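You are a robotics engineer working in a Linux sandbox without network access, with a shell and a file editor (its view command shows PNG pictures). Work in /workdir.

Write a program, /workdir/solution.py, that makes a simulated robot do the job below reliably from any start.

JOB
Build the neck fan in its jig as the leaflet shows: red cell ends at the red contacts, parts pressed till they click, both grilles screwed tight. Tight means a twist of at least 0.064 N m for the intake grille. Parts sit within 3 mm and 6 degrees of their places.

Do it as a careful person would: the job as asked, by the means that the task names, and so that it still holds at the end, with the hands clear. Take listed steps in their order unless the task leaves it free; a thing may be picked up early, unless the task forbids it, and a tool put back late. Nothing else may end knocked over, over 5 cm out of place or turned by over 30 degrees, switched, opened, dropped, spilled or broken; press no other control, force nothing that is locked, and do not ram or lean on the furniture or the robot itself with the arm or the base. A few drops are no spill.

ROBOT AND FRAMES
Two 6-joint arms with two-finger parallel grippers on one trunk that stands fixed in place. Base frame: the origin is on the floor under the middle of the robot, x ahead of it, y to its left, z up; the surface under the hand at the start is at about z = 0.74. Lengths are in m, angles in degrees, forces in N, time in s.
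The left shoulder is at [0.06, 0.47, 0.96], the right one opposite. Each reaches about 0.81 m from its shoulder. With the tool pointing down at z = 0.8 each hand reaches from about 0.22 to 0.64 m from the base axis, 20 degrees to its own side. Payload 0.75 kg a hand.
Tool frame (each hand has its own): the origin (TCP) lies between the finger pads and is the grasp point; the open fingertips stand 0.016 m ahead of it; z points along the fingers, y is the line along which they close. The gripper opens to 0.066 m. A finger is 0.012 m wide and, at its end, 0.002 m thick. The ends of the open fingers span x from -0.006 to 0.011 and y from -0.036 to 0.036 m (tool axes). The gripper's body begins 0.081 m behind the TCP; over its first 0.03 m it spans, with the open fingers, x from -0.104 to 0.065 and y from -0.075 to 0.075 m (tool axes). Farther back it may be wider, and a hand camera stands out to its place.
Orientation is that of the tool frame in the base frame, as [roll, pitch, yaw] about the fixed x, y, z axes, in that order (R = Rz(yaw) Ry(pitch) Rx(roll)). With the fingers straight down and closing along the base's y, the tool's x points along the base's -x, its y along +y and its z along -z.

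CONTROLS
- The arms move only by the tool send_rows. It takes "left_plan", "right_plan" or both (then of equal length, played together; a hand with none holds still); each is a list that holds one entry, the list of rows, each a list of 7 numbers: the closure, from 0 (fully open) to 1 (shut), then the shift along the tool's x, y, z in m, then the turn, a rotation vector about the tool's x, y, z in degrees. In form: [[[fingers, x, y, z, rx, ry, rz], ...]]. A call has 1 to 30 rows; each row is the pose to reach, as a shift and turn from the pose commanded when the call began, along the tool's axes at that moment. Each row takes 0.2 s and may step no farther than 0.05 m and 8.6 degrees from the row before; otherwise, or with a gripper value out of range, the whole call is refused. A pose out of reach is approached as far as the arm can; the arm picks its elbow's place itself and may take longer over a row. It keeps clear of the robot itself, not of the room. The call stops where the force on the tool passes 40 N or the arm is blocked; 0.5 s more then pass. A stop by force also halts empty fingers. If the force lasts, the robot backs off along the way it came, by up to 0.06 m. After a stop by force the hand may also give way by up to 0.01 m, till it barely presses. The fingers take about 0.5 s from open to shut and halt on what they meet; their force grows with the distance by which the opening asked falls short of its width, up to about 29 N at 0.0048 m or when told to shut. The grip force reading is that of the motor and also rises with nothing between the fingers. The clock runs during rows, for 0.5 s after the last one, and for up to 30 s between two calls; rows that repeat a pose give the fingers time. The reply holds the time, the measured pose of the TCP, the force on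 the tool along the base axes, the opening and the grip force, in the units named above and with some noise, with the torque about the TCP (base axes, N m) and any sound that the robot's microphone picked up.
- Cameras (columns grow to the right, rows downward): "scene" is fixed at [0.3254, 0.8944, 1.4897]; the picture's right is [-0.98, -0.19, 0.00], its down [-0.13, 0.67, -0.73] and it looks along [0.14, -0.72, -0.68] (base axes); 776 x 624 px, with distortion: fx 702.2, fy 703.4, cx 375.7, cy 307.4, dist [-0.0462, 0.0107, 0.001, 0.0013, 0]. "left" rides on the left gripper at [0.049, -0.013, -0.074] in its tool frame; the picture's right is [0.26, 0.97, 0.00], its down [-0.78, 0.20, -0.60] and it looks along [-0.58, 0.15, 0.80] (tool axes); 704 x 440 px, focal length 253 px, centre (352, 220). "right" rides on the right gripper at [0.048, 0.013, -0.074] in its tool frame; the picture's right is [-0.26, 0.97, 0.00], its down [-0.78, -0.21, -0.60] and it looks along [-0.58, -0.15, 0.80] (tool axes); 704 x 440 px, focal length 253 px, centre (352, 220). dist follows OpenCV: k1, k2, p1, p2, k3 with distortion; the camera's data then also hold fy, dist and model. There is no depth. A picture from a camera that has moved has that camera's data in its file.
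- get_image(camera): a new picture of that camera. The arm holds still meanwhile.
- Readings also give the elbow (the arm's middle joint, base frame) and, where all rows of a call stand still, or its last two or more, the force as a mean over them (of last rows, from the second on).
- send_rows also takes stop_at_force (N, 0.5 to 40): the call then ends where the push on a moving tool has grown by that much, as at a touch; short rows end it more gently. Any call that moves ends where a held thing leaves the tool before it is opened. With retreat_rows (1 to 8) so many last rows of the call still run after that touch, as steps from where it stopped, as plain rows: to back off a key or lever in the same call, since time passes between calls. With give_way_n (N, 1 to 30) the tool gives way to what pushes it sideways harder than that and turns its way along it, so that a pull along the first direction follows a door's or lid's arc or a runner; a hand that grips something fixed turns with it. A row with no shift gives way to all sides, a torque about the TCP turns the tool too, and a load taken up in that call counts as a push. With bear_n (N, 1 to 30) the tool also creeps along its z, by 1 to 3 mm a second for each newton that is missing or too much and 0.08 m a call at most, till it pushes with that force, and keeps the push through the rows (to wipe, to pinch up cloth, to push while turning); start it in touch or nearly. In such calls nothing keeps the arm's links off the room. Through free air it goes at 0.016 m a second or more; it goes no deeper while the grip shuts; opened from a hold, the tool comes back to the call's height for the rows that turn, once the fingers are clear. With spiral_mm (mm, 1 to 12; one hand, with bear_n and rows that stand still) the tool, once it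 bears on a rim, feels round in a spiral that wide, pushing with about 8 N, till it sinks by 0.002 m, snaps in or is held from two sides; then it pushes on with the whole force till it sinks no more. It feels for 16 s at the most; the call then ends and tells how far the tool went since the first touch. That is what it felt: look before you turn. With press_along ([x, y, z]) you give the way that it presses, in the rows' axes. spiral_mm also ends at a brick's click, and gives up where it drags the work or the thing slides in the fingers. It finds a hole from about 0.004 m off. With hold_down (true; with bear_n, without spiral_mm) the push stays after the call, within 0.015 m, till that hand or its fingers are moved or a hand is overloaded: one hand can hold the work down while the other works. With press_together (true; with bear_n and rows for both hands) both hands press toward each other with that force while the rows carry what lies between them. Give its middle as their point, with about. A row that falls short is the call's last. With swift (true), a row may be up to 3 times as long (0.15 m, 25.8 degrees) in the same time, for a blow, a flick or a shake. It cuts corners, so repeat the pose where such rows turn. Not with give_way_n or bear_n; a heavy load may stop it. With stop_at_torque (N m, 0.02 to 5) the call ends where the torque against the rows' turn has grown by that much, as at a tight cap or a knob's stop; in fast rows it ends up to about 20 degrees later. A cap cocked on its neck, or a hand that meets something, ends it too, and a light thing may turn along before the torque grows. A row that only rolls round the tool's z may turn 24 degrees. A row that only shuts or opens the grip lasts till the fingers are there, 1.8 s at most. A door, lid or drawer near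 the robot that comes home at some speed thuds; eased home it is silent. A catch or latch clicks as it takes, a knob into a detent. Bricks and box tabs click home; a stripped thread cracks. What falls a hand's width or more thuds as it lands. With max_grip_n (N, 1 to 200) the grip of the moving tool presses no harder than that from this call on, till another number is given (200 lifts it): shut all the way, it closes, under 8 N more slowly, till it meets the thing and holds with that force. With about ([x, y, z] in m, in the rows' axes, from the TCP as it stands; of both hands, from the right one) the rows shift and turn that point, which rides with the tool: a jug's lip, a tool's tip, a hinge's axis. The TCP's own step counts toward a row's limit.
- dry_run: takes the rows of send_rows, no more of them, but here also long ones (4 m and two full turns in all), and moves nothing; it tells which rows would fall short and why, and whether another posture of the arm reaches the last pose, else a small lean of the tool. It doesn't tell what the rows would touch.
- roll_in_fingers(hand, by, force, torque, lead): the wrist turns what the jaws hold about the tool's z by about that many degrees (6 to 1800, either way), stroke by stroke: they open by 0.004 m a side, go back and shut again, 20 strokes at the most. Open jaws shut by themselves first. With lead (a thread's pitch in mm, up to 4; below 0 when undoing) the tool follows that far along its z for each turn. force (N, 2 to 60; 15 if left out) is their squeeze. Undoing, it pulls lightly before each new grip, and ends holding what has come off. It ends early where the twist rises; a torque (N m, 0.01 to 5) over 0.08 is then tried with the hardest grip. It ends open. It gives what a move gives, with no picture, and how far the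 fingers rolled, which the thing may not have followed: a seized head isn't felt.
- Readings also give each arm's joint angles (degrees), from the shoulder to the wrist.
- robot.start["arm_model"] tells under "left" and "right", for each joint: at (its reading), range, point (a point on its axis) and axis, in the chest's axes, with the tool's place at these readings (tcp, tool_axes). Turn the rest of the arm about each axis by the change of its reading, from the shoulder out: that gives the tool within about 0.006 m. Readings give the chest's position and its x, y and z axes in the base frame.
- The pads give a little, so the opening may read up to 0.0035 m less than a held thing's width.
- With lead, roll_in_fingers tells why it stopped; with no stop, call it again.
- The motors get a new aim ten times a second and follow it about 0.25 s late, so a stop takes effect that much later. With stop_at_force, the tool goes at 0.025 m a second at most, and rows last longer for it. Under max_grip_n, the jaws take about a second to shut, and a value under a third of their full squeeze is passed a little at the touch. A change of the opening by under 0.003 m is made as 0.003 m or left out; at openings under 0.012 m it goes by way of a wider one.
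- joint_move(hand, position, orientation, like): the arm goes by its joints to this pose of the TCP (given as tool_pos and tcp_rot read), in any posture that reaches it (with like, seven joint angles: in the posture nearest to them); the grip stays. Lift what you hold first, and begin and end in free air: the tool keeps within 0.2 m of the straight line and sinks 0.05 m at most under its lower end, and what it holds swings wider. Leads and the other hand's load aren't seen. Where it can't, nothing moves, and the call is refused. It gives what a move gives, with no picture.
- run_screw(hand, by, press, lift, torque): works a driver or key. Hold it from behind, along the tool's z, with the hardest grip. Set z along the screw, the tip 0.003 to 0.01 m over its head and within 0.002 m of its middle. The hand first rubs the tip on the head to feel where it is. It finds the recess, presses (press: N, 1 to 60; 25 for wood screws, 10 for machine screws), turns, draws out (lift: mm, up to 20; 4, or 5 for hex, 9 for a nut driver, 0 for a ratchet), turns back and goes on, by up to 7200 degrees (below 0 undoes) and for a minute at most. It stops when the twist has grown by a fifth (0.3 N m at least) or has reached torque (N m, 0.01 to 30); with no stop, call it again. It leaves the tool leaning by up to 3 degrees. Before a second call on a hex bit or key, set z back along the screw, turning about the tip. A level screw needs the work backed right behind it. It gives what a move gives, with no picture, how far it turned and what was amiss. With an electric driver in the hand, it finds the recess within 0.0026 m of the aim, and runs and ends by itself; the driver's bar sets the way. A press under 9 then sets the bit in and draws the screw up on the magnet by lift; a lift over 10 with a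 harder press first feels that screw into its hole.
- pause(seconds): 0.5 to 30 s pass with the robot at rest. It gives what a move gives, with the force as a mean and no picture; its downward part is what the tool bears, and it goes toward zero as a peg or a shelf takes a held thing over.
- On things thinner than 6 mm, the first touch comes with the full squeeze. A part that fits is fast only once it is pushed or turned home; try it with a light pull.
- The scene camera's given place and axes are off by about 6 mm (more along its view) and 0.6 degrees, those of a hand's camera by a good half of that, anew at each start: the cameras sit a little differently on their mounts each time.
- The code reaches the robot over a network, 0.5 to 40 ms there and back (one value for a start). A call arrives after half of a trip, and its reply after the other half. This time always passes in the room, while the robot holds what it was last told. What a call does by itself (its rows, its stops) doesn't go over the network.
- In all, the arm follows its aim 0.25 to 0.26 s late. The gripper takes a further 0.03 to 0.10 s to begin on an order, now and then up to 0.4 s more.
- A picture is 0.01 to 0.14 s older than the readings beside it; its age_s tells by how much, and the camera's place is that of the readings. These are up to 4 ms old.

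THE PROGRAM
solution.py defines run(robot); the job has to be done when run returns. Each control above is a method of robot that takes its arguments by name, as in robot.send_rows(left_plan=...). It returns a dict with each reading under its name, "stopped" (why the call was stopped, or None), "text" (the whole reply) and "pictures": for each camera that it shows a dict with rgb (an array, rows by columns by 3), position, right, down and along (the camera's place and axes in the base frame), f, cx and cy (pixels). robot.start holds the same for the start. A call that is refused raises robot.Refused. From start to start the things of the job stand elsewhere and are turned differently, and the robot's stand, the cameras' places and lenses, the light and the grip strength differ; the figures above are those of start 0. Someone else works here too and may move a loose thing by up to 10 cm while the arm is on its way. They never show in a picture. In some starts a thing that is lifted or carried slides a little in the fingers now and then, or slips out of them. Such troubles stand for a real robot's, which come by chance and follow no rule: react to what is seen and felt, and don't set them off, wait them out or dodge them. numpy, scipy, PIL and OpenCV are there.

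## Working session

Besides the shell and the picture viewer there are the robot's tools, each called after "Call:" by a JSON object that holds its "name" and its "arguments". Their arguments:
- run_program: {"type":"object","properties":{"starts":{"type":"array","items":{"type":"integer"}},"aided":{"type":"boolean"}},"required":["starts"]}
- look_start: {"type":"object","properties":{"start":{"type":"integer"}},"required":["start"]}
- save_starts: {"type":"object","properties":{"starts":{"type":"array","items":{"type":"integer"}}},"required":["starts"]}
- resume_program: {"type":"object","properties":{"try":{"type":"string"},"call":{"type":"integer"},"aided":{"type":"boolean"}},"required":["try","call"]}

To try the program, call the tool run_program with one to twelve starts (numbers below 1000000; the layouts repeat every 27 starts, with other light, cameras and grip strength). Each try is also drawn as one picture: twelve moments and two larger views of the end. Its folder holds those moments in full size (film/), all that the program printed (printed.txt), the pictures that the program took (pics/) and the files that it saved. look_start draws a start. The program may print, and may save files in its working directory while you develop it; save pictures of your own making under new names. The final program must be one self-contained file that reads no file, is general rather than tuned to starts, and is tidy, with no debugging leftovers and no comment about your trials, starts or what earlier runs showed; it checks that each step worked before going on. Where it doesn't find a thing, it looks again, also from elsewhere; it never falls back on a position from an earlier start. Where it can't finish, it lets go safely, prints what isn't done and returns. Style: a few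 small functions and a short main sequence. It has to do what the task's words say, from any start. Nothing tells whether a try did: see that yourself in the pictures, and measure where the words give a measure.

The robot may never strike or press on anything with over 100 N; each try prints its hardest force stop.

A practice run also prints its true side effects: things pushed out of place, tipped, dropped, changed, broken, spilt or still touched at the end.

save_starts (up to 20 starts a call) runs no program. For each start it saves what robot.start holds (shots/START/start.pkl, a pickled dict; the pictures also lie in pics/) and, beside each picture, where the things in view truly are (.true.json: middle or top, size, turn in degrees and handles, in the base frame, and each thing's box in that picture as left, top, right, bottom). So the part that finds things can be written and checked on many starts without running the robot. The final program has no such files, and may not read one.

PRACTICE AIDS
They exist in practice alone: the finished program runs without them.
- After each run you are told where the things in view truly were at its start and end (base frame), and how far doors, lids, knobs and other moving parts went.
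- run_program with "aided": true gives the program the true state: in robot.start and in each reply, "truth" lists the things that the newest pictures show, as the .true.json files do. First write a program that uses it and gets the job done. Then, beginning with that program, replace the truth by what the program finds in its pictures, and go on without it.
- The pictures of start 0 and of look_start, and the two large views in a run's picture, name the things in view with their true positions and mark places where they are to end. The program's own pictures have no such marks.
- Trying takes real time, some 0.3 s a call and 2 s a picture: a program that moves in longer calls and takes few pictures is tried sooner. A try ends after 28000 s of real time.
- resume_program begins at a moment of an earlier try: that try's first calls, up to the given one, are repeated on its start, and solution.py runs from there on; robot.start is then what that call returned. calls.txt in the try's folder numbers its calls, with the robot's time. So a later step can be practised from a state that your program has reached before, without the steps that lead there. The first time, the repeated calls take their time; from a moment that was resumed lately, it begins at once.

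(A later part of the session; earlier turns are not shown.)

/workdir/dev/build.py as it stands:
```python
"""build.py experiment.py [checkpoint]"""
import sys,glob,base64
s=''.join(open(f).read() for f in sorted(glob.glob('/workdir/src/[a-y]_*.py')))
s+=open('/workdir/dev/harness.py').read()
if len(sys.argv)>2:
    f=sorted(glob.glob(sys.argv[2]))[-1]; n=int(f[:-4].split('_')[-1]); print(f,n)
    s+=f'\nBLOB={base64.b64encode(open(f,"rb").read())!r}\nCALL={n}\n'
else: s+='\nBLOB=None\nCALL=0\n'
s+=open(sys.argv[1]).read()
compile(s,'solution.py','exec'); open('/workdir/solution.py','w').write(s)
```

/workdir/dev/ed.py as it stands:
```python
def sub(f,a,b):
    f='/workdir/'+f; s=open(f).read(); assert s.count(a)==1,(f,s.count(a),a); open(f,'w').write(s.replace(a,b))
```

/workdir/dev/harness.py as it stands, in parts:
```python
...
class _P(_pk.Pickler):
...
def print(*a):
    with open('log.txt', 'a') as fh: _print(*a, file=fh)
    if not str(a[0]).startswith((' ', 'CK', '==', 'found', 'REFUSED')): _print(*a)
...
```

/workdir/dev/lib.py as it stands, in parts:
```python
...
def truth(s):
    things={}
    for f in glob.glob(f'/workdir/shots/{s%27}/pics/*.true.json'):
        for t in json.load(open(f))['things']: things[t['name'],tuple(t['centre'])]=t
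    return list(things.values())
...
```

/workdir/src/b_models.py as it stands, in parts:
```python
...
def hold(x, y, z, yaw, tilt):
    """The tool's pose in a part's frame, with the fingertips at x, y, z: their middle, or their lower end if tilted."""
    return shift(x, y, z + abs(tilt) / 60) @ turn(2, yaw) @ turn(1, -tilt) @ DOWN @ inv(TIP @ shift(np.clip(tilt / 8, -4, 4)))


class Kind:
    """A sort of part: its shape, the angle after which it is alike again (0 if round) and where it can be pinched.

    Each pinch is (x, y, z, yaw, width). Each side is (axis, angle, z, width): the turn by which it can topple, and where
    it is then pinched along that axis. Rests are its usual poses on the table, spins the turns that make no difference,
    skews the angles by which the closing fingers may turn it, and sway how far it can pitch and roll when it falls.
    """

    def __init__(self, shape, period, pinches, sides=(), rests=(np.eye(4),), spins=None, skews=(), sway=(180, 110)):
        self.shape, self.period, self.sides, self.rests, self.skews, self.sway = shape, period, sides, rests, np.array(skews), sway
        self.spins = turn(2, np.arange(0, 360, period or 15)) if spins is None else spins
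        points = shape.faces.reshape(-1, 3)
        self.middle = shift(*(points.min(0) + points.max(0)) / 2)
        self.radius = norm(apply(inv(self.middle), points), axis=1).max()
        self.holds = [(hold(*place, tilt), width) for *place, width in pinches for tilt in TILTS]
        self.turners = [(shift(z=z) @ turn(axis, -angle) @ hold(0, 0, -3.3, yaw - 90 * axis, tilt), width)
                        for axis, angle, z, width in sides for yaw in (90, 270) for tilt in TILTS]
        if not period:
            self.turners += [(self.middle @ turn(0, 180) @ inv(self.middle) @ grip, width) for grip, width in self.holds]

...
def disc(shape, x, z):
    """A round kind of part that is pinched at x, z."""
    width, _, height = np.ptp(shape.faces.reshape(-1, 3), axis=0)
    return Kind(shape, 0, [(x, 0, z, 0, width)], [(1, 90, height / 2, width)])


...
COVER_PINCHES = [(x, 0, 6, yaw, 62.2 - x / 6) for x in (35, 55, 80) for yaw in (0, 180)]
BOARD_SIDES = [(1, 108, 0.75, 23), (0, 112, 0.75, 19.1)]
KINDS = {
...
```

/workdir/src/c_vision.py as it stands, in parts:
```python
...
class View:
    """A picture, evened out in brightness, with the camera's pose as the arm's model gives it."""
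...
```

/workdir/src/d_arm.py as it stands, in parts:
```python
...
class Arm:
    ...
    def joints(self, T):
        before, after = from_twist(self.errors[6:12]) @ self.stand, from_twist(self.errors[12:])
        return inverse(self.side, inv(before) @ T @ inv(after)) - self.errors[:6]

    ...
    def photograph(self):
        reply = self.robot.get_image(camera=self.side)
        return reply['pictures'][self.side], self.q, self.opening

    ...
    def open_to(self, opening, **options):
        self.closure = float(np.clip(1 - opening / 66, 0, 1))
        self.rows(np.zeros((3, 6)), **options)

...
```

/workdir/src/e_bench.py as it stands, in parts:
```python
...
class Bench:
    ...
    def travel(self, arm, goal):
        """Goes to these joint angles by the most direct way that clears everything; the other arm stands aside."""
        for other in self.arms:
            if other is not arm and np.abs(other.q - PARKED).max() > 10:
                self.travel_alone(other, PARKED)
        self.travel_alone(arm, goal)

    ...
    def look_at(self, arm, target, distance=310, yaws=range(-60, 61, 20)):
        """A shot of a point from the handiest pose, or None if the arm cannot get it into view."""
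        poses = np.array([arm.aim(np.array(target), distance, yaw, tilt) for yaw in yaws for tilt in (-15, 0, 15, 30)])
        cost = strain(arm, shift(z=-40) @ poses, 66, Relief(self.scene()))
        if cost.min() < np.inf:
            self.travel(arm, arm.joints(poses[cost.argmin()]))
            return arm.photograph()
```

```bash
cd /workdir/dev; cat sm.py ld.py t6.py t6b.py rp.py tr.py snaps.py ed.py; ls ../runs | tail -30
```

```text
import sys,re,glob
for d in sys.argv[1:]:
  for f in sorted(glob.glob(f'/workdir/runs/{d}')):
    import os
    p=f+'/log.txt' if os.path.exists(f+'/log.txt') else f+'/printed.txt'
    print('#####',f.split('/')[-1]); cur=''; ck=''; last=None
    for l in open(p):
        l=l.rstrip(); s=l.strip()
        if s.startswith('CK'): ck=s.split()[2]; continue
        if s.startswith('=='):
            if cur: print(cur)
            m=re.match(r'== (.*) (left|right) (FINAL|to) (\[.*?\]) from (\[.*?\]) lean (\S+) (\S+) width (\S+)',s)
            r=lambda t:','.join(str(round(float(x))) for x in t.strip('[]').split())
            cur=f'{ck} {m[1][:6]} {m[2][0].upper()} {r(m[5])}>{"F" if m[3]=="FINAL" else r(m[4])} {float(m[6]):.0f}/{float(m[7]):.0f} w{m[8]}'
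        elif s.startswith('closed'): cur+=' c'+s.split()[1]
        elif s.startswith(('touch','spiral')): v=s.split('[')[1].split(']')[0].split(); cur+=f' {s[0]}({float(v[0]):.1f},{float(v[1]):.1f},{float(v[2]):.1f})'
        elif s.startswith('press'): t=s.split(); cur+=' P'+(t[-2].split('/')[-1] if len(t)>2 else '')+('!' if t[-1]=='True' else 'x')
        elif s.startswith('stroke'): cur+=' ~'+str(-round(float(s.split()[3])))
        elif s.startswith('twist'): cur+='.'
        elif s.startswith('lies'): cur+=' '+s
        elif 'STOPPED' in s or 'REFUSED' in s: cur+=' {'+s[:110]+'}'
        elif 'heard' in s:
            if 'snap' not in s: cur+=' {'+s+'}'
        elif re.match(r'^[A-Za-z ]+: ',l) or l.startswith(('The neck','wall')):
            if s!=last: cur+=' **'+s
            last=s; continue
        else: continue
        last=None
    print(cur)
from lib import *
import zlib,io,itertools,re,os
def unpick(f):
    class U(pickle.Unpickler):
        def persistent_load(s,i): return None if i=='robot' else itertools.cycle([(60,-90)]) if i=='cycle' else KINDS[i[1:]] if i[0]=='K' else globals()[i[1:]]
    return U(io.BytesIO(zlib.decompress(open(f,'rb').read()))).load()
def load(run,call):
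    b=unpick(glob.glob(f'/workdir/runs/{run}/ck_*_{call}.pkl')[0])
    for a in b.arms:
        if not hasattr(a,'failures'): a.failures=[]
    if hasattr(b,'top'):
        r,g,bl=np.moveaxis(b.top.rgb[::-1],-1,0); m=cv2.morphologyEx(np.uint8((g>r+10)&(g>bl-5)),cv2.MORPH_CLOSE,np.ones((5,5)))>0
        b.bare=np.zeros((375,300),bool); b.bare[12:362,12:287]=m
        b.bare|=Relief(sum([JIG]+[p.shape for p in b.parts if p.pose is not None and p.name!='cell'])).wide[::4,::4]>0
        for p in b.parts: p.trail=[]
    return b
def images(run): return [int(l.split()[0][1:]) for l in open(f'/workdir/runs/{run}/replies.txt') if l.split()[1]=='get_image']
def oldview(b,run,n):
    f=sorted(glob.glob(f'/workdir/runs/{run}/pics/*.png'),key=lambda f:int(f.split('/')[-1].split('_')[0]))[3:][images(run).index(n)]; side=f[:-4].split('_')[-1]; arm=[a for a in b.arms if a.side==side][0]
    last=None
    for l in open(f'/workdir/runs/{run}/replies.txt'):
        k=int(l.split()[0][1:])
        if k<n and side+'_tool_pos' in l: last=l
    rep={'text':''}
    for key in ('tool_pos','tcp_rot','gripper_width','force','moment'): rep[side+'_'+key]=eval(re.search(side+'_'+key+r': ([^|]*)',last)[1])
    arm.load=None; arm.read(rep); p=json.load(open(f[:-4]+'.json')); p['rgb']=cv2.imread(f)[:,:,::-1]
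    return arm.view(p,arm.q,arm.opening)
def table(b,p,pose,open_):
    R=Relief(b.scene(without=p))
    for a in b.arms:
        c=np.array([strain(a,pose@p.kind.spins@g,w+open_,R).min() for g,w in p.kind.holds]).reshape(-1,len(TILTS))
        print(a.side); print(np.where(c>99,99,c).round(1))
def show(views,kind,pose,scene,clues=None,r=45,z=3):
    ims=[]
    for k,v in enumerate(views):
        ims.append(zoom(v,kind.shape,pose,r,z,scene))
        if clues:
            w=View.__new__(View); w.__dict__=dict(v.__dict__); w.rgb=np.dstack([clues[k].odd*255]*3); ims.append(zoom(w,kind.shape,pose,r,z,draw=False))
    return ims
from lib import *
def bench_of(s):
    T=truth(s); sh=[t for t in T if 'shell' in t['name']][0]; o=np.array(sh['centre'])*1000-[83.5,0,0]
    b=Bench(Fake); stand=shift(-o[0],-o[1])
    for a in b.arms: a.stand=stand
    b.furniture=JIG+LEAFLET.at(pickle.load(open('/workdir/dev/leaflets.pkl','rb'))[s])+prism(oblong(300,1300,28),0,90,DARK).at(stand)
    b.bare=np.zeros((375,300),bool); b.bare[:,(550-170)//4:]=True
    for t in T:
        if 'cradle' in t['name']:
            c=np.array(t['centre'])*1000-o; b.bare&=Relief(prism(oblong(88,48),0,8,DARK).at(shift(*c[:2])@turn(2,t.get('yaw_deg',t.get('yaw',t.get('turn',0)))))).near[::4,::4]==0
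    tp=true_parts(s)
    for n in KINDS:
        L=sorted([F for m,F in tp if m==n],key=lambda F:-F[1,3]); P=[p for p in b.parts if p.name==n]
        if len(L)<len(P): print(s,'missing',n); 
        for p,F in zip(P,L): p.pose=F@KINDS[n].rests[0]
    return b,o
def play(b,p):
    txt=p.name[:4]+':'
    for _ in range(7):
        pose=p.pose
        try: arm,T,grip,w,target,final=b.route(p); sk=round(to_twist(inv(p.pose)@T)[5]) if p.name=='pad' else 0; T=T@grip; txt+=f'k{sk}' if sk else ''
        except Trouble as e:
            R=Relief(b.scene()); k=p.kind
            pk=min(strain(a,pose@k.spins@g,w+PLAY,R).min() for a in b.arms for g,w in k.holds+k.turners); pl=min(strain(a,p.goal@k.spins@g,w+SLACK,R).min() for a in b.arms for g,w in k.holds)
            return txt+f'FAIL[pick {pk:.1f} place {pl:.1f} at {to_twist(pose)[[0,1,5]].round()}]'
        txt+=("s" if w<6 else "")+f'{arm.side[0].upper()}{lean(T):.0f}/{lean(target@grip):.0f}'+(f'({b.cost:.1f})' if final else '>')
        p.pose=target if final or target[2,2]<.7 else level(target)@p.kind.rests[-1]
        if final: break
    return txt
if __name__=='__main__':
  for s in map(int,sys.argv[1:]):
    b,o=bench_of(s); t=time.time(); out=[]
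    for p in b.parts:
        if p.pose is None: continue
        out.append(play(b,p)); p.pose=p.goal; p.fitted=True
    print(s,o[:2],f'{time.time()-t:.0f}s',' '.join(out),flush=True)
from t6 import *
for s in map(int,sys.argv[1:]):
    b,o=bench_of(s); t=time.time()
    for p in b.parts[:6]: p.pose=p.goal; p.fitted=True
    print(s,play(b,b.parts[6]),f'{time.time()-t:.0f}s',flush=True)
import sys,re
d,a,b=sys.argv[1],int(sys.argv[2]),int(sys.argv[3]); side=sys.argv[4] if len(sys.argv)>4 else 'left'
for l in open(f'/workdir/runs/{d}/replies.txt'):
    n=int(l.split()[0][1:])
    if a<=n<=b:
        P=[p.strip() for p in l.split('|')]
        keep=[P[0][:90]]+[p.replace(side+'_','').replace('tool_pos: ','').replace('tcp_rot: ','').replace('gripper_width','w').replace('finger_force','g').replace('joint angles','q').replace('force','f').replace('moment','m') for p in P[1:] if p and not p.startswith(('chest','left joints','right joints','stops so','pictures',{'left':'right_','right':'left_'}[side],side+'_elbow',side+'_mean'))]
        print(' '.join(keep)[:330])
import sys
d,name=sys.argv[1],sys.argv[2]; a,b=(int(sys.argv[3]),int(sys.argv[4])) if len(sys.argv)>3 else (0,9999); last=None
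for l in open(f'/workdir/runs/{d}/truth.txt'):
    n,cam,T=eval(l)
    if isinstance(T,dict): T=T.get('things',T)
    v=[(t['centre'],t['yaw'],t['tilt']) for t in T or [] if name in t['name']]
    if a<=n<=b and v and v!=last: print(n,cam,v); last=v
import sys,glob,cv2,numpy as np
d=sorted(glob.glob('/workdir/runs/*'+(sys.argv[1] if len(sys.argv)>1 and sys.argv[1]!='-' else '')+'*'))[-1]
F=sorted(glob.glob(d+'/snap_*.png')); print(d,len(F))
if len(sys.argv)>2: F=[F[i] for i in eval('np.r_['+sys.argv[2]+']') if -len(F)<=i<len(F)]
F=F[-12:]
ims=[cv2.imread(f) for f in F]; cols=min(4 if len(ims)!=6 else 3,len(ims)); h=max(i.shape[0] for i in ims); w=max(i.shape[1] for i in ims)
M=np.zeros((h*-(-len(ims)//cols),w*cols,3),np.uint8)
for k,i in enumerate(ims): M[(k//cols)*h:(k//cols)*h+i.shape[0],(k%cols)*w:(k%cols)*w+i.shape[1]]=i
if len(ims)>8: M=cv2.resize(M,None,fx=.75,fy=.75,interpolation=cv2.INTER_AREA)
cv2.imwrite('/workdir/v/a.png',M)
def sub(f,a,b):
    f='/workdir/'+f; s=open(f).read(); assert s.count(a)==1,(f,s.count(a),a); open(f,'w').write(s.replace(a,b))
019_start2
020_start2
021_start2
022_start2
023_start2
024_start2
025_start2
026_start2
027_start2
028_start2
029_start2
030_start2
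031_start2
032_start2
033_start2
034_start2
035_start2
036_start2
037_start2
038_start29
039_start1
040_start30
040_start31
040_start32
040_start33
040_start34
040_start35
040_start36
040_start38
041_start36
```

```bash
cd /workdir/dev; cat >> harness.py <<'EOF'
def checkviews(bench, part, views):
    r = bench.arms[0].robot
    for a in bench.arms: a.reply = {k: v for k, v in a.reply.items() if k not in ('pictures', 'arm_model')}
    vs = []
    for v in views:
        w = View.__new__(View); w.__dict__ = dict(v.__dict__); w.rgb = np.clip(v.rgb, 0, 255).astype(np.uint8); vs.append(w)
    f = _io.BytesIO(); _P(f).dump((bench, bench.parts.index(part), vs))
    open(f'hv_{r.n}.pkl', 'wb').write(_zl.compress(f.getvalue()))
EOF
python - <<'EOF'
from ed import sub
sub('src/e_bench.py',"""            self.travel(arm, arm.joints(poses[cost.argmin()]))
            return arm.photograph()""","""            self.travel(arm, arm.joints(poses[cost.argmin()]))
            if arm.closure:
                arm.open_to(66)
            return arm.photograph()""")
EOF
ls ../shots/1/pics; python -c "
from lib import *
for t in truth(1): print(t['name'],t['centre'],t.get('yaw'),t.get('tilt'),t.get('size'))
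"
```

```text
000_left.json
000_left.png
000_left.true.json
000_right.json
000_right.png
000_right.true.json
000_scene.json
000_scene.png
000_scene.true.json
blower motor [0.322, 0.085, 0.745] 175.0 0 [0.022, 0.022, 0.01]
white impeller [0.417, -0.359, 0.749] -112.0 0 [0.044, 0.044, 0.019]
purple cell [0.329, 0.203, 0.754] -108.0 8 [0.018, 0.065, 0.018]
charge board [0.329, -0.01, 0.748] 19.0 0 [0.023, 0.019, 0.016]
socket cover [0.585, 0.24, 0.749] -87.0 0 [0.062, 0.171, 0.019]
intake grille [0.476, -0.173, 0.745] 127.0 0 [0.048, 0.048, 0.01]
blower motor [0.365, -0.134, 0.745] 153.0 0 [0.022, 0.022, 0.01]
white impeller [0.343, -0.323, 0.749] 1.0 0 [0.044, 0.044, 0.019]
purple cell [0.315, 0.161, 0.754] -108.0 8 [0.018, 0.065, 0.018]
switch board [0.434, 0.158, 0.746] 83.0 108 [0.023, 0.019, 0.026]
button cover [0.476, 0.399, 0.749] -33.0 0 [0.062, 0.171, 0.019]
intake grille [0.458, -0.28, 0.745] -88.0 0 [0.048, 0.048, 0.01]
orange button [0.267, -0.139, 0.745] 65.0 0 [0.014, 0.014, 0.01]
neck pad [0.582, -0.286, 0.747] -81.0 0 [0.148, 0.059, 0.014]
cell cradle [0.322, 0.183, 0.744] -108.0 0 [0.088, 0.048, 0.008]
neck fan shell [0.503, 0.02, 0.765] -90.0 0 [0.194, 0.229, 0.034]
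```

View /workdir/shots/1/pics/000_scene.png

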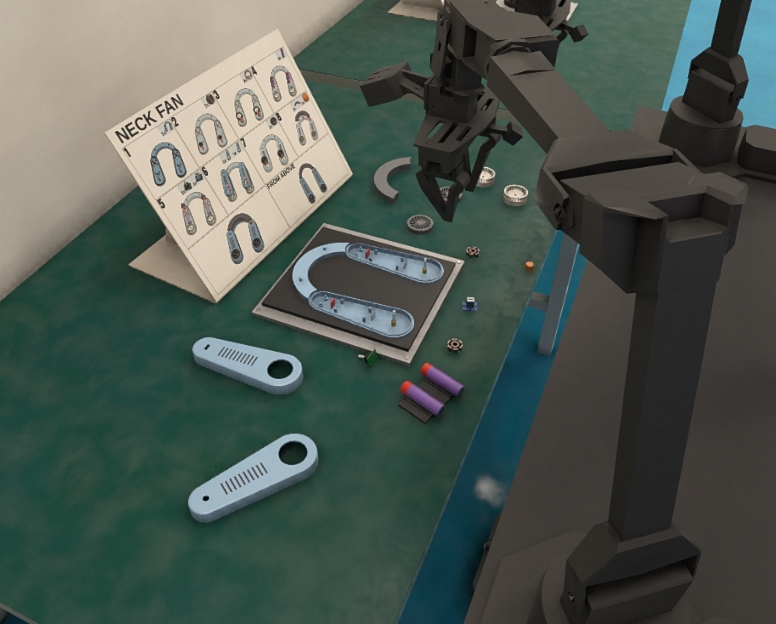

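```bash
cd /workdir/dev; python - <<'EOF'
from ed import sub
sub('src/b_models.py',"""Each side is (axis, angle, z, width): the turn by which it can topple, and where
    it is then pinched along that axis.""","""Each side is (axis, angle, z, depth, width): a turn by which it can topple, and where
    it is then pinched along that axis.""")
sub('src/b_models.py',"""hold(0, 0, -3.3, yaw - 90 * axis, tilt), width)
                        for axis, angle, z, width in sides""","""hold(0, 0, -depth, yaw - 90 * axis, tilt), width)
                        for axis, angle, z, depth, width in sides""")
sub('src/b_models.py',"[(1, 90, height / 2, width)])","[(1, 90, height / 2, 3.3, width)])")
sub('src/b_models.py',"BOARD_SIDES = [(1, 108, 0.75, 23), (0, 112, 0.75, 19.1)]","BOARD_SIDES = [(1, 108, 0.75, 3.3, 23), (1, 108, 0.75, 0.5, 23), (0, 112, 0.75, 3.3, 19.1)]")
EOF
(python t6b.py 1 0 2 4 5 6 7 & python t6b.py 10 12 13 14 21 26 & wait)
```

```text
10 swit:R40/38>sL40/40(10.4) 16s
12 swit:R40/38>R32/32(4.2) 20s
1 swit:L0/0>R40/38>R32/32(4.2) 42s
13 swit:L40/38>L8/8(2.2) 25s
14 swit:L40/38>sR40/40(10.3) 18s
0 swit:L0/0>R40/38>L8/8(2.3) 43s
21 swit:L40/38>sR40/40(10.3) 16s
2 swit:R8/8>L40/38>L24/24(3.3) 43s
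26 swit:R0/0>R40/38>sL24/24(8.1) 40s
4 swit:R0/0>L40/38>R32/32(4.2) 37s
5 swit:L40/38>L8/8(2.4) 18s
6 swit:R0/0>R40/38>L24/24(3.8) 37s
7 swit:L0/0>L40/38>L0/0(1.6) 43s
```

```bash
cd /workdir/dev; python sm.py '040_start33' | cut -c1-250 | head -40
```

```text
##### 040_start33
55 motor L -135,-60,0>F 8/8 w22.3 c20.5 t(1.1,-1.5,8.8) s(0.5,-0.1,-1.3) P!
105 motor R 232,-233,-1>F 32/32 w22.3 c20.5 t(1.3,1.5,-0.1) P15!
173 impell L -102,6,-1>F 0/0 w44.2 c42.8 t(2.8,-0.8,18.1) s(1.7,-0.2,-0.3) P18!
230 impell R -34,-358,-1>F 16/16 w44.2 c42.5 t(0.9,0.3,11.9) s(-0.3,0.6,-0.4) P21!
294 cell L -112,222,15>F 8/8 w18.2 c16.9 t(0.7,-0.5,4.5) s(0.8,-0.8,0.7) P!
344 cell L -96,182,15>F 14/8 w18.2 c16.9 t(0.2,-1.2,5.1) s(0.1,-0.8,-0.2) P!
393 switch R -70,-140,10>-16,-209 0/0 w23 c22.0
432 switch R -17,-209,6>-125,-150 44/34 w23 c22.0
477 switch L -123,-148,0>F 16/16 w4.1 c0.0 **switch board: the fingers did not get it
498 switch L -127,-143,-2>F 17/16 w4.1 **switch board: it is not where it was **switch board: no hand can take it to its place **Stopped: the switch board could not be fitted. **Not done: switch board, charge board, socket cover, button cover, grille
```

```bash
cd /workdir/dev; grep -n "CK 06 477" -A22 ../runs/040_start33/log.txt | cut -c1-260; python tr.py 040_start33 switch 430 520; python rp.py 040_start33 488 499 left
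```

```text
438 right [([0.396, -0.08, 0.746], -134.0, 108)]
465 right [([0.287, -0.025, 0.82], -135.0, 31)]
481 left [([0.296, -0.024, 0.753], -146.0, 0)]
505 left [([0.308, 0.021, 0.753], -98.0, 0)]
#488 get_image [('camera', 'left')] taken
#489 send_rows [] t: 690.0 [0.297, -0.0268, 0.7844] [179.7, 16.4, 79.0] f: [-0.7, -0.4, 1.4] m: [-0.06, -0.02, 0.04] w: 0.0241 g: 0.2 q: [60.8, 43.9, 0.0, 78.1, 14.3, 46.1, -49.1]
#490 send_rows [] t: 691.3 [0.2974, -0.025, 0.7791] [179.5, 15.9, 78.7] f: [-1.2, 3.8, 2.1] m: [0.04, 0.06, 0.0] w: 0.0241 g: 0.0 q: [60.8, 44.4, 0.0, 78.1, 13.8, 45.9, -49.1]
#491 send_rows [] t: 692.3 [0.2994, -0.0273, 0.7767] [178.9, 16.5, 78.8] f: [0.2, -0.6, 0.7] m: [0.1, 0.02, -0.05] w: 0.0241 g: 0.1 q: [60.8, 44.8, 0.0, 78.1, 13.9, 44.7, -49.1]
#492 send_rows [] t: 693.4 [0.2975, -0.0271, 0.7739] [179.6, 16.5, 79.0] f: [-2.4, 4.4, 1.9] m: [-0.07, 0.03, 0.04] w: 0.0241 g: 0.1 q: [60.8, 45.1, 0.0, 78.1, 14.6, 44.8, -49.5]
#493 send_rows [] t: 694.3 [0.297, -0.0263, 0.7702] [179.8, 16.2, 79.1] f: [-1.9, 2.0, 1.2] m: [0.09, 0.05, 0.04] w: 0.0241 g: 0.0 q: [60.8, 45.5, 0.0, 78.1, 14.5, 44.7, -49.4]
#494 send_rows [] t: 695.2 [0.2967, -0.0258, 0.7678] [179.9, 16.1, 79.1] f: [-2.9, 3.3, 2.8] m: [0.09, 0.06, 0.0] w: 0.0241 g: 0.0 q: [60.8, 45.8, 0.0, 78.0, 14.5, 44.7, -49.4]
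#495 send_rows [] t: 696.2 [0.297, -0.0276, 0.7681] [179.6, 16.6, 78.5] f: [-0.2, 0.4, 1.0] m: [0.1, 0.01, -0.01] w: 0.0241 g: 0.0 q: [60.8, 45.8, 0.0, 78.0, 14.9, 44.2, -50.3]
#496 send_rows [] t: 697.1 [0.2984, -0.0261, 0.7678] [179.3, 16.1, 78.7] f: [-1.3, 3.5, 1.0] m: [-0.06, -0.03, -0.04] w: 0.0241 g: 0.0 q: [60.8, 45.8, 0.0, 78.0, 14.1, 44.3, -49.5]
#497 send_rows [] t: 698.0 [0.2972, -0.0268, 0.768] [179.7, 16.4, 78.9] f: [-1.8, 1.2, 2.3] m: [0.05, -0.01, 0.05] w: 0.0241 g: 0.1 q: [60.8, 45.8, 0.0, 78.0, 14.8, 44.3, -49.8]
#498 send_rows [] t: 699.3 [0.2977, -0.0282, 0.7683] [179.5, 16.7, 79.0] f: [-0.3, 0.6, 1.1] m: [0.02, -0.01, 0.04] w: 0.0 g: 25.4 q: [60.8, 45.8, 0.0, 78.0, 14.9, 44.0, -49.9]
#499 send_rows [] t: 700.7 [0.2972, -0.0274, 0.7682] [179.7, 16.6, 79.0] f: [-0.6, 1.8, 1.3] m: [-0.07, -0.02, 0.03] w: 0.0079 g: 0.0 q: [60.8, 45.8, 0.0, 78.0, 14.9, 44.2, -49.9]grep: ../runs/040_start33/log.txt: No such file or directory
```

```bash
cd /workdir/dev; python build.py empty.py; cp -r ../src /tmp/src_bak3
```

```text
(no output)
```

Call:
{"name": "run_program", "arguments": {"starts": [108,109,116,119,130,117,110,118,134,120], "aided": true}}

```text
start 108: the program ran to its end; ended at 2676 s after 1692 calls; force stops 0; side effects: none; picture: runs/042_start108/film.png
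truly, at the start (base frame, m): blower motor middle [0.441, -0.098, 0.745], turned -173.0 degrees; white impeller middle [0.315, 0.046, 0.749], turned -104.0 degrees; purple cell middle [0.327, 0.411, 0.754], turned -107.0 degrees; charge board middle [0.444, -0.025, 0.748], turned -7.0 degrees; socket cover middle [0.564, 0.391, 0.749], turned -77.0 degrees; intake grille middle [0.558, -0.009, 0.745], turned -96.0 degrees; blower motor middle [0.385, -0.108, 0.745], turned -4.0 degrees; white impeller middle [0.281, -0.102, 0.749], turned -135.0 degrees; purple cell middle [0.314, 0.369, 0.754], turned -107.0 degrees; switch board middle [0.361, 0.133, 0.749], turned 45.0 degrees; button cover middle [0.584, 0.501, 0.749], turned 90.0 degrees; intake grille middle [0.575, -0.114, 0.745], turned -137.0 degrees; orange button middle [0.351, -0.057, 0.745], turned 125.0 degrees; neck pad middle [0.665, -0.091, 0.747], turned 89.0 degrees; neck fan shell middle [0.504, 0.17, 0.765], turned -90.0 degrees; cell cradle middle [0.321, 0.391, 0.744], turned -107.0 degrees
truly, at the end (base frame, m): white impeller middle [0.421, 0.237, 0.762], turned -65.0 degrees; charge board middle [0.54, 0.236, 0.764], turned 90.0 degrees; socket cover middle [0.475, 0.236, 0.767], turned -90.0 degrees; intake grille middle [0.421, 0.237, 0.781], turned 54.0 degrees; switch board middle [0.539, 0.104, 0.769], turned 90.0 degrees; button cover middle [0.474, 0.104, 0.767], turned -90.0 degrees; intake grille middle [0.42, 0.105, 0.781], turned -92.0 degrees; orange button middle [0.539, 0.104, 0.782], turned 170.0 degrees; neck pad middle [0.589, 0.169, 0.77], turned -90.0 degrees; cell cradle middle [0.321, 0.391, 0.744], turned -107.0 degrees; neck fan shell middle [0.504, 0.17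, 0.765], turned -90.0 degrees
motor: it is not where it was
switch board: no hand can take it to its place
switch board: it was not found
switch board: it was not found
switch board: it was not found
The neck fan is built.
wall 3154 cpu 628

start 109: the program ran to its end; ended at 4471 s after 2796 calls; force stops 0; side effects: none; picture: runs/042_start109/film.png
truly, at the start (base frame, m): blower motor middle [0.322, 0.085, 0.745], turned 175.0 degrees; white impeller middle [0.417, -0.359, 0.749], turned -112.0 degrees; purple cell middle [0.329, 0.203, 0.754], turned -108.0 degrees; charge board middle [0.329, -0.01, 0.748], turned 19.0 degrees; socket cover middle [0.585, 0.24, 0.749], turned -87.0 degrees; intake grille middle [0.476, -0.173, 0.745], turned 127.0 degrees; blower motor middle [0.365, -0.134, 0.745], turned 153.0 degrees; white impeller middle [0.343, -0.323, 0.749], turned 1.0 degrees; purple cell middle [0.315, 0.161, 0.754], turned -108.0 degrees; switch board middle [0.434, 0.158, 0.746], turned 83.0 degrees; button cover middle [0.476, 0.399, 0.749], turned -33.0 degrees; intake grille middle [0.458, -0.28, 0.745], turned -88.0 degrees; orange button middle [0.267, -0.139, 0.745], turned 65.0 degrees; neck pad middle [0.582, -0.286, 0.747], turned -81.0 degrees; cell cradle middle [0.322, 0.183, 0.744], turned -108.0 degrees; neck fan shell middle [0.503, 0.02, 0.765], turned -90.0 degrees
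truly, at the end (base frame, m): socket cover middle [0.476, 0.086, 0.767], turned -90.0 degrees; intake grille middle [0.429, 0.026, 0.76], turned -10.0 degrees; button cover middle [0.475, -0.046, 0.767], turned -91.0 degrees; intake grille middle [0.421, 0.087, 0.781], turned -136.0 degrees; orange button middle [0.267, -0.139, 0.745], turned 65.0 degrees; neck pad middle [0.582, -0.286, 0.747], turned -81.0 degrees; cell cradle middle [0.322, 0.183, 0.744], turned -108.0 degrees
switch board: it slipped out of the fingers
switch board: it was not found
grille: it is not where it was
grille: it slipped out of the fingers
grille: it was not found
grille: it does not go in
grille: it was not found
grille: it was not found
grille: it was not found
grille: it was not found
grille: it was not found
grille: it was not found
grille: it was not found
grille: it was not found
grille: it was not found
grille: it was not found
grille: it was not found
grille: it was not found
grille: it was not found
grille: it was not found
Stopped: the grille could not be fitted.
Not done: grille, pad, button
wall 5408 cpu 1504

start 116: the program ran to its end; ended at 1823 s after 1196 calls; force stops 0; side effects: none; picture: runs/042_start116/film.png
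truly, at the start (base frame, m): blower motor middle [0.227, -0.14, 0.745], turned 140.0 degrees; white impeller middle [0.331, -0.133, 0.749], turned 38.0 degrees; purple cell middle [0.221, 0.35, 0.754], turned -87.0 degrees; socket cover middle [0.478, 0.298, 0.749], turned -96.0 degrees; intake grille middle [0.385, -0.059, 0.745], turned -79.0 degrees; blower motor middle [0.574, -0.148, 0.745], turned 134.0 degrees; white impeller middle [0.218, 0.118, 0.749], turned -92.0 degrees; purple cell middle [0.223, 0.306, 0.754], turned -87.0 degrees; switch board middle [0.258, 0.438, 0.746], turned 35.0 degrees; button cover middle [0.494, 0.389, 0.749], turned -88.0 degrees; intake grille middle [0.446, -0.241, 0.745], turned 81.0 degrees; orange button middle [0.228, -0.205, 0.745], turned -178.0 degrees; neck pad middle [0.483, -0.115, 0.747], turned -90.0 degrees; neck fan shell middle [0.404, 0.12, 0.765], turned -90.0 degrees; cell cradle middle [0.222, 0.33, 0.744], turned -87.0 degrees; leaflet middle [0.715, 0.106, 0.873], turned -83.0 degrees
truly, at the end (base frame, m): white impeller middle [0.319, 0.054, 0.762], turned -48.0 degrees; charge board middle [0.439, 0.185, 0.764], turned 90.0 degrees; socket cover middle [0.374, 0.186, 0.767], turned -90.0 degrees; intake grille middle [0.32, 0.186, 0.781], turned 131.0 degrees; white impeller middle [0.32, 0.186, 0.762], turned -137.0 degrees; switch board middle [0.438, 0.053, 0.769], turned 89.0 degrees; button cover middle [0.374, 0.054, 0.767], turned -90.0 degrees; intake grille middle [0.319, 0.054, 0.781], turned 110.0 degrees; orange button middle [0.438, 0.053, 0.782], turned 68.0 degrees; neck pad middle [0.488, 0.119, 0.77], turned -90.0 degrees; cell cradle middle [0.222, 0.329, 0.744], turned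 -87.0 degrees; neck fan shell middle [0.403, 0.119, 0.765], turned -90.0 degrees
charge board: it is not where it was
The neck fan is built.
wall 2208 cpu 262

start 119: the program ran to its end; ended at 3351 s after 2069 calls; force stops 0; side effects: none; picture: runs/042_start119/film.png
truly, at the start (base frame, m): blower motor middle [0.451, -0.348, 0.745], turned 171.0 degrees; white impeller middle [0.528, -0.122, 0.749], turned -9.0 degrees; purple cell middle [0.419, 0.236, 0.754], turned -107.0 degrees; charge board middle [0.411, -0.147, 0.748], turned 67.0 degrees; socket cover middle [0.635, 0.26, 0.749], turned -95.0 degrees; intake grille middle [0.629, -0.131, 0.745], turned -177.0 degrees; blower motor middle [0.472, -0.29, 0.745], turned 114.0 degrees; white impeller middle [0.435, -0.091, 0.749], turned 12.0 degrees; purple cell middle [0.406, 0.194, 0.754], turned -107.0 degrees; switch board middle [0.558, -0.192, 0.746], turned -79.0 degrees; button cover middle [0.562, 0.421, 0.749], turned -49.0 degrees; intake grille middle [0.646, -0.244, 0.745], turned -1.0 degrees; orange button middle [0.462, -0.232, 0.745], turned -42.0 degrees; neck pad middle [0.747, -0.239, 0.747], turned 93.0 degrees; cell cradle middle [0.413, 0.216, 0.744], turned -107.0 degrees; neck fan shell middle [0.604, 0.07, 0.765], turned -90.0 degrees
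truly, at the end (base frame, m): white impeller middle [0.52, 0.004, 0.762], turned -78.0 degrees; charge board middle [0.638, 0.137, 0.764], turned 91.0 degrees; socket cover middle [0.57, 0.124, 0.772], turned -88.0 degrees; intake grille middle [0.629, -0.131, 0.745], turned -177.0 degrees; white impeller middle [0.519, 0.136, 0.762], turned 118.0 degrees; purple cell middle [0.588, 0.004, 0.761], turned -91.0 degrees; switch board middle [0.639, 0.005, 0.769], turned -90.0 degrees; button cover middle [0.562, 0.421, 0.749], turned -49.0 degrees; intake grille middle [0.646, -0.244, 0.745], turned -1.0 degrees; orange button middle [0.462, -0.232, 0.745], turned -42.0 degrees; neck pad middle [0.747, -0.239, 0.747], turned 93.0 degrees; cell cradle middle [0.413, 0.215, 0.744], turned -107.0 degrees
cell: it slipped out of the fingers
socket cover: it does not click
socket cover: it was not found
socket cover: it was not found
socket cover: it was not found
socket cover: it was not found
socket cover: it was not found
socket cover: it was not found
socket cover: it was not found
socket cover: it was not found
socket cover: it was not found
socket cover: it was not found
socket cover: it was not found
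socket cover: it was not found
socket cover: it was not found
Stopped: the socket cover could not be fitted.
Not done: socket cover, button cover, grille, grille, pad, button
wall 4389 cpu 1254

start 130: the program ran to its end; ended at 3210 s after 2223 calls; force stops 1, the hardest at 40 N; side effects: none; picture: runs/042_start130/film.png
truly, at the start (base frame, m): blower motor middle [0.433, 0.111, 0.745], turned 93.0 degrees; white impeller middle [0.516, -0.15, 0.749], turned -147.0 degrees; purple cell middle [0.432, 0.337, 0.754], turned -62.0 degrees; charge board middle [0.384, -0.017, 0.748], turned 8.0 degrees; socket cover middle [0.62, 0.31, 0.749], turned -90.0 degrees; intake grille middle [0.598, -0.1, 0.745], turned 172.0 degrees; blower motor middle [0.464, -0.046, 0.745], turned -80.0 degrees; white impeller middle [0.6, -0.032, 0.749], turned 86.0 degrees; purple cell middle [0.452, 0.298, 0.754], turned -62.0 degrees; switch board middle [0.426, -0.108, 0.746], turned 12.0 degrees; button cover middle [0.689, 0.447, 0.749], turned -152.0 degrees; intake grille middle [0.601, -0.303, 0.745], turned -173.0 degrees; orange button middle [0.399, 0.07, 0.745], turned 152.0 degrees; neck pad middle [0.69, -0.117, 0.747], turned -85.0 degrees; cell cradle middle [0.442, 0.319, 0.744], turned -62.0 degrees; neck fan shell middle [0.603, 0.12, 0.765], turned -90.0 degrees
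truly, at the end (base frame, m): socket cover middle [0.574, 0.186, 0.767], turned -90.0 degrees; intake grille middle [0.519, 0.186, 0.781], turned 129.0 degrees; button cover middle [0.574, 0.054, 0.767], turned -90.0 degrees; intake grille middle [0.52, 0.054, 0.781], turned -114.0 degrees; orange button middle [0.64, 0.084, 0.76], turned -113.0 degrees; neck pad middle [0.688, 0.121, 0.77], turned -90.0 degrees; cell cradle middle [0.441, 0.319, 0.744], turned -61.0 degrees; neck fan shell middle [0.603, 0.12, 0.765], turned -90.0 degrees
button: it does not click
button: it was not found
button: it was not found
button: it is not where it was
button: it was not found
button: it was not found
button: it is not where it was
button: it was not found
button: it is not where it was
button: it was not found
button: it was not found
button: it is not where it was
button: it was not found
button: it was not found
Stopped: the button could not be fitted.
Not done: button
wall 3788 cpu 701

start 117: the program ran to its end; ended at 3267 s after 2133 calls; force stops 0; side effects: none; picture: runs/042_start117/film.png
truly, at the start (base frame, m): blower motor middle [0.37, 0.011, 0.745], turned -179.0 degrees; white impeller middle [0.482, -0.32, 0.749], turned 85.0 degrees; purple cell middle [0.435, 0.363, 0.754], turned -120.0 degrees; charge board middle [0.416, 0.265, 0.748], turned -115.0 degrees; socket cover middle [0.604, 0.26, 0.749], turned -94.0 degrees; intake grille middle [0.55, -0.132, 0.745], turned 172.0 degrees; blower motor middle [0.354, -0.2, 0.745], turned -49.0 degrees; white impeller middle [0.451, -0.126, 0.749], turned 27.0 degrees; purple cell middle [0.413, 0.325, 0.754], turned -120.0 degrees; switch board middle [0.367, -0.102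, 0.746], turned -90.0 degrees; button cover middle [0.64, 0.368, 0.749], turned 93.0 degrees; intake grille middle [0.464, -0.216, 0.745], turned -70.0 degrees; orange button middle [0.589, -0.188, 0.745], turned -53.0 degrees; neck pad middle [0.657, -0.21, 0.747], turned 83.0 degrees; neck fan shell middle [0.553, 0.07, 0.765], turned -90.0 degrees; cell cradle middle [0.424, 0.345, 0.744], turned -120.0 degrees
truly, at the end (base frame, m): white impeller middle [0.469, 0.004, 0.765], turned 72.0 degrees; socket cover middle [0.524, 0.136, 0.773], turned -91.0 degrees; intake grille middle [0.469, 0.136, 0.783], turned -143.0 degrees; white impeller middle [0.47, 0.136, 0.765], turned 165.0 degrees; button cover middle [0.523, 0.004, 0.773], turned -91.0 degrees; intake grille middle [0.468, 0.004, 0.783], turned -18.0 degrees; orange button middle [0.589, -0.188, 0.745], turned -53.0 degrees; neck pad middle [0.639, 0.069, 0.755], turned -91.0 degrees; cell cradle middle [0.414, 0.315, 0.744], turned -138.0 degrees
pad: it does not lie on its pegs
pad: it was not found
pad: it slipped out of the fingers
pad: it was not found
pad: it was not found
pad: no hand can take it to its place
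pad: it was not found
pad: it was not found
pad: it was not found
pad: it was not found
pad: it was not found
pad: no hand can take it to its place
Stopped: the pad could not be fitted.
Not done: pad, button
wall 4072 cpu 899

start 110: the program ran to its end; ended at 2861 s after 1748 calls; force stops 0; side effects: none; picture: runs/042_start110/film.png
truly, at the start (base frame, m): blower motor middle [0.502, -0.107, 0.745], turned 146.0 degrees; white impeller middle [0.324, -0.132, 0.749], turned 173.0 degrees; purple cell middle [0.31, 0.344, 0.754], turned -92.0 degrees; charge board middle [0.361, 0.248, 0.748], turned -135.0 degrees; socket cover middle [0.505, 0.26, 0.749], turned -90.0 degrees; intake grille middle [0.488, -0.166, 0.745], turned -92.0 degrees; blower motor middle [0.302, -0.211, 0.745], turned -140.0 degrees; white impeller middle [0.411, -0.204, 0.749], turned 155.0 degrees; purple cell middle [0.308, 0.3, 0.754], turned -92.0 degrees; switch board middle [0.252, -0.275, 0.746], turned -100.0 degrees; button cover middle [0.454, 0.423, 0.749], turned -118.0 degrees; intake grille middle [0.337, -0.318, 0.745], turned -15.0 degrees; orange button middle [0.281, -0.018, 0.745], turned 13.0 degrees; neck pad middle [0.577, -0.243, 0.747], turned -102.0 degrees; neck fan shell middle [0.454, 0.07, 0.765], turned -90.0 degrees; cell cradle middle [0.309, 0.323, 0.744], turned -92.0 degrees
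truly, at the end (base frame, m): white impeller middle [0.37, 0.135, 0.762], turned -154.0 degrees; socket cover middle [0.421, 0.135, 0.768], turned -90.0 degrees; intake grille middle [0.488, -0.166, 0.745], turned -92.0 degrees; white impeller middle [0.37, 0.003, 0.762], turned 109.0 degrees; purple cell middle [0.438, 0.003, 0.761], turned -90.0 degrees; switch board middle [0.489, 0.003, 0.769], turned 90.0 degrees; button cover middle [0.454, 0.423, 0.749], turned -118.0 degrees; intake grille middle [0.337, -0.318, 0.745], turned -15.0 degrees; orange button middle [0.281, -0.018, 0.745], turned 13.0 degrees; neck pad middle [0.577, -0.243, 0.747], turned -102.0 degrees; cell cradle middle [0.309, 0.323, 0.744], turned -92.0 degrees; neck fan shell middle [0.454, 0.069, 0.765], turned -90.0 degrees
socket cover: it does not click
socket cover: it was not found
socket cover: it was not found
socket cover: it was not found
socket cover: it was not found
socket cover: it was not found
solution.py:326: RuntimeWarning: divide by zero encountered in divide
  return points[..., :2] / points[..., 2:] * self.f + self.centre
solution.py:565: RuntimeWarning: invalid value encountered in cast
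  uv = np.rint(self.view.project(seen)).astype(int)
socket cover: it was not found
socket cover: it was not found
socket cover: it was not found
socket cover: it was not found
socket cover: it was not found
socket cover: it was not found
socket cover: it was not found
socket cover: it was not found
Stopped: the socket cover could not be fitted.
Not done: socket cover, button cover, grille, grille, pad, button
wall 4072 cpu 1170

start 118: the program ran to its end; ended at 1903 s after 1279 calls; force stops 1, the hardest at 40 N; side effects: none; picture: runs/042_start118/film.png
truly, at the start (base frame, m): blower motor middle [0.469, -0.095, 0.745], turned -64.0 degrees; white impeller middle [0.364, -0.245, 0.749], turned -8.0 degrees; purple cell middle [0.412, 0.303, 0.754], turned -78.0 degrees; charge board middle [0.325, 0.114, 0.748], turned -100.0 degrees; socket cover middle [0.569, 0.273, 0.749], turned -93.0 degrees; intake grille middle [0.549, -0.117, 0.745], turned -92.0 degrees; blower motor middle [0.448, -0.324, 0.745], turned -148.0 degrees; white impeller middle [0.332, -0.012, 0.749], turned -96.0 degrees; purple cell middle [0.421, 0.26, 0.754], turned -78.0 degrees; switch board middle [0.352, -0.087, 0.746], turned 33.0 degrees; button cover middle [0.564, 0.461, 0.749], turned 147.0 degrees; intake grille middle [0.528, -0.213, 0.745], turned 159.0 degrees; orange button middle [0.389, -0.187, 0.745], turned -106.0 degrees; neck pad middle [0.65, -0.224, 0.747], turned -112.0 degrees; cell cradle middle [0.416, 0.282, 0.744], turned -78.0 degrees; neck fan shell middle [0.554, 0.07, 0.765], turned -90.0 degrees
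truly, at the end (base frame, m): socket cover middle [0.525, 0.136, 0.767], turned -90.0 degrees; intake grille middle [0.47, 0.136, 0.781], turned -47.0 degrees; switch board middle [0.589, 0.004, 0.77], turned -88.0 degrees; button cover middle [0.525, 0.004, 0.767], turned -90.0 degrees; orange button middle [0.589, 0.004, 0.783], turned 128.0 degrees; neck pad middle [0.639, 0.07, 0.77], turned -90.0 degrees; cell cradle middle [0.416, 0.282, 0.744], turned -78.0 degrees
pad: the hand would meet the trunk
The neck fan is built.
wall 2180 cpu 235

start 134: the program ran to its end; ended at 2148 s after 1420 calls; force stops 0; side effects: none; picture: runs/042_start134/film.png
truly, at the start (base frame, m): blower motor middle [0.333, 0.076, 0.745], turned -85.0 degrees; white impeller middle [0.446, -0.11, 0.749], turned 104.0 degrees; purple cell middle [0.304, 0.302, 0.754], turned -82.0 degrees; charge board middle [0.33, 0.118, 0.748], turned 66.0 degrees; socket cover middle [0.334, 0.447, 0.749], turned -179.0 degrees; intake grille middle [0.458, -0.201, 0.745], turned 89.0 degrees; blower motor middle [0.376, -0.104, 0.745], turned -7.0 degrees; white impeller middle [0.373, -0.283, 0.749], turned -121.0 degrees; purple cell middle [0.31, 0.259, 0.754], turned -82.0 degrees; switch board middle [0.357, 0.0, 0.746], turned 124.0 degrees; button cover middle [0.559, 0.388, 0.749], turned -20.0 degrees; intake grille middle [0.477, -0.269, 0.745], turned 100.0 degrees; orange button middle [0.343, -0.198, 0.745], turned -3.0 degrees; neck pad middle [0.613, -0.16, 0.747], turned -104.0 degrees; cell cradle middle [0.307, 0.282, 0.744], turned -82.0 degrees; neck fan shell middle [0.504, 0.07, 0.765], turned -90.0 degrees
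truly, at the end (base frame, m): white impeller middle [0.421, 0.136, 0.762], turned -167.0 degrees; socket cover middle [0.475, 0.136, 0.767], turned -90.0 degrees; intake grille middle [0.421, 0.136, 0.781], turned 120.0 degrees; switch board middle [0.54, 0.004, 0.769], turned -90.0 degrees; button cover middle [0.476, 0.004, 0.767], turned -90.0 degrees; intake grille middle [0.421, 0.004, 0.781], turned 145.0 degrees; orange button middle [0.54, 0.004, 0.782], turned -179.0 degrees; neck pad middle [0.59, 0.07, 0.77], turned -90.0 degrees; cell cradle middle [0.307, 0.282, 0.744], turned -82.0 degrees; neck fan shell middle [0.504, 0.07, 0.765], turned -90.0 degrees
grille: it does not get tight
The neck fan is built.
wall 2369 cpu 269

start 120: the program ran to its end; ended at 1882 s after 1245 calls; force stops 0; side effects: none; picture: runs/042_start120/film.png
truly, at the start (base frame, m): blower motor middle [0.285, -0.092, 0.745], turned -179.0 degrees; white impeller middle [0.34, -0.178, 0.749], turned -87.0 degrees; purple cell middle [0.345, 0.237, 0.754], turned -88.0 degrees; charge board middle [0.299, 0.121, 0.748], turned 150.0 degrees; socket cover middle [0.532, 0.252, 0.749], turned -98.0 degrees; intake grille middle [0.525, -0.213, 0.745], turned 179.0 degrees; blower motor middle [0.41, -0.257, 0.745], turned 130.0 degrees; white impeller middle [0.37, -0.357, 0.749], turned 105.0 degrees; purple cell middle [0.347, 0.193, 0.754], turned -88.0 degrees; switch board middle [0.451, -0.165, 0.746], turned 43.0 degrees; button cover middle [0.467, 0.343, 0.749], turned -90.0 degrees; intake grille middle [0.576, -0.374, 0.745], turned -81.0 degrees; orange button middle [0.305, -0.256, 0.745], turned 27.0 degrees; neck pad middle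 [0.633, -0.212, 0.747], turned 78.0 degrees; neck fan shell middle [0.503, 0.02, 0.765], turned -90.0 degrees; cell cradle middle [0.346, 0.217, 0.744], turned -88.0 degrees
truly, at the end (base frame, m): socket cover middle [0.476, 0.086, 0.767], turned -91.0 degrees; intake grille middle [0.421, 0.087, 0.781], turned -153.0 degrees; switch board middle [0.539, -0.046, 0.769], turned 90.0 degrees; button cover middle [0.475, -0.046, 0.767], turned -91.0 degrees; intake grille middle [0.42, -0.045, 0.781], turned -52.0 degrees; orange button middle [0.539, -0.046, 0.782], turned -168.0 degrees; neck pad middle [0.589, 0.02, 0.77], turned -90.0 degrees; cell cradle middle [0.346, 0.216, 0.744], turned -88.0 degrees
The neck fan is built.
wall 2209 cpu 259
```

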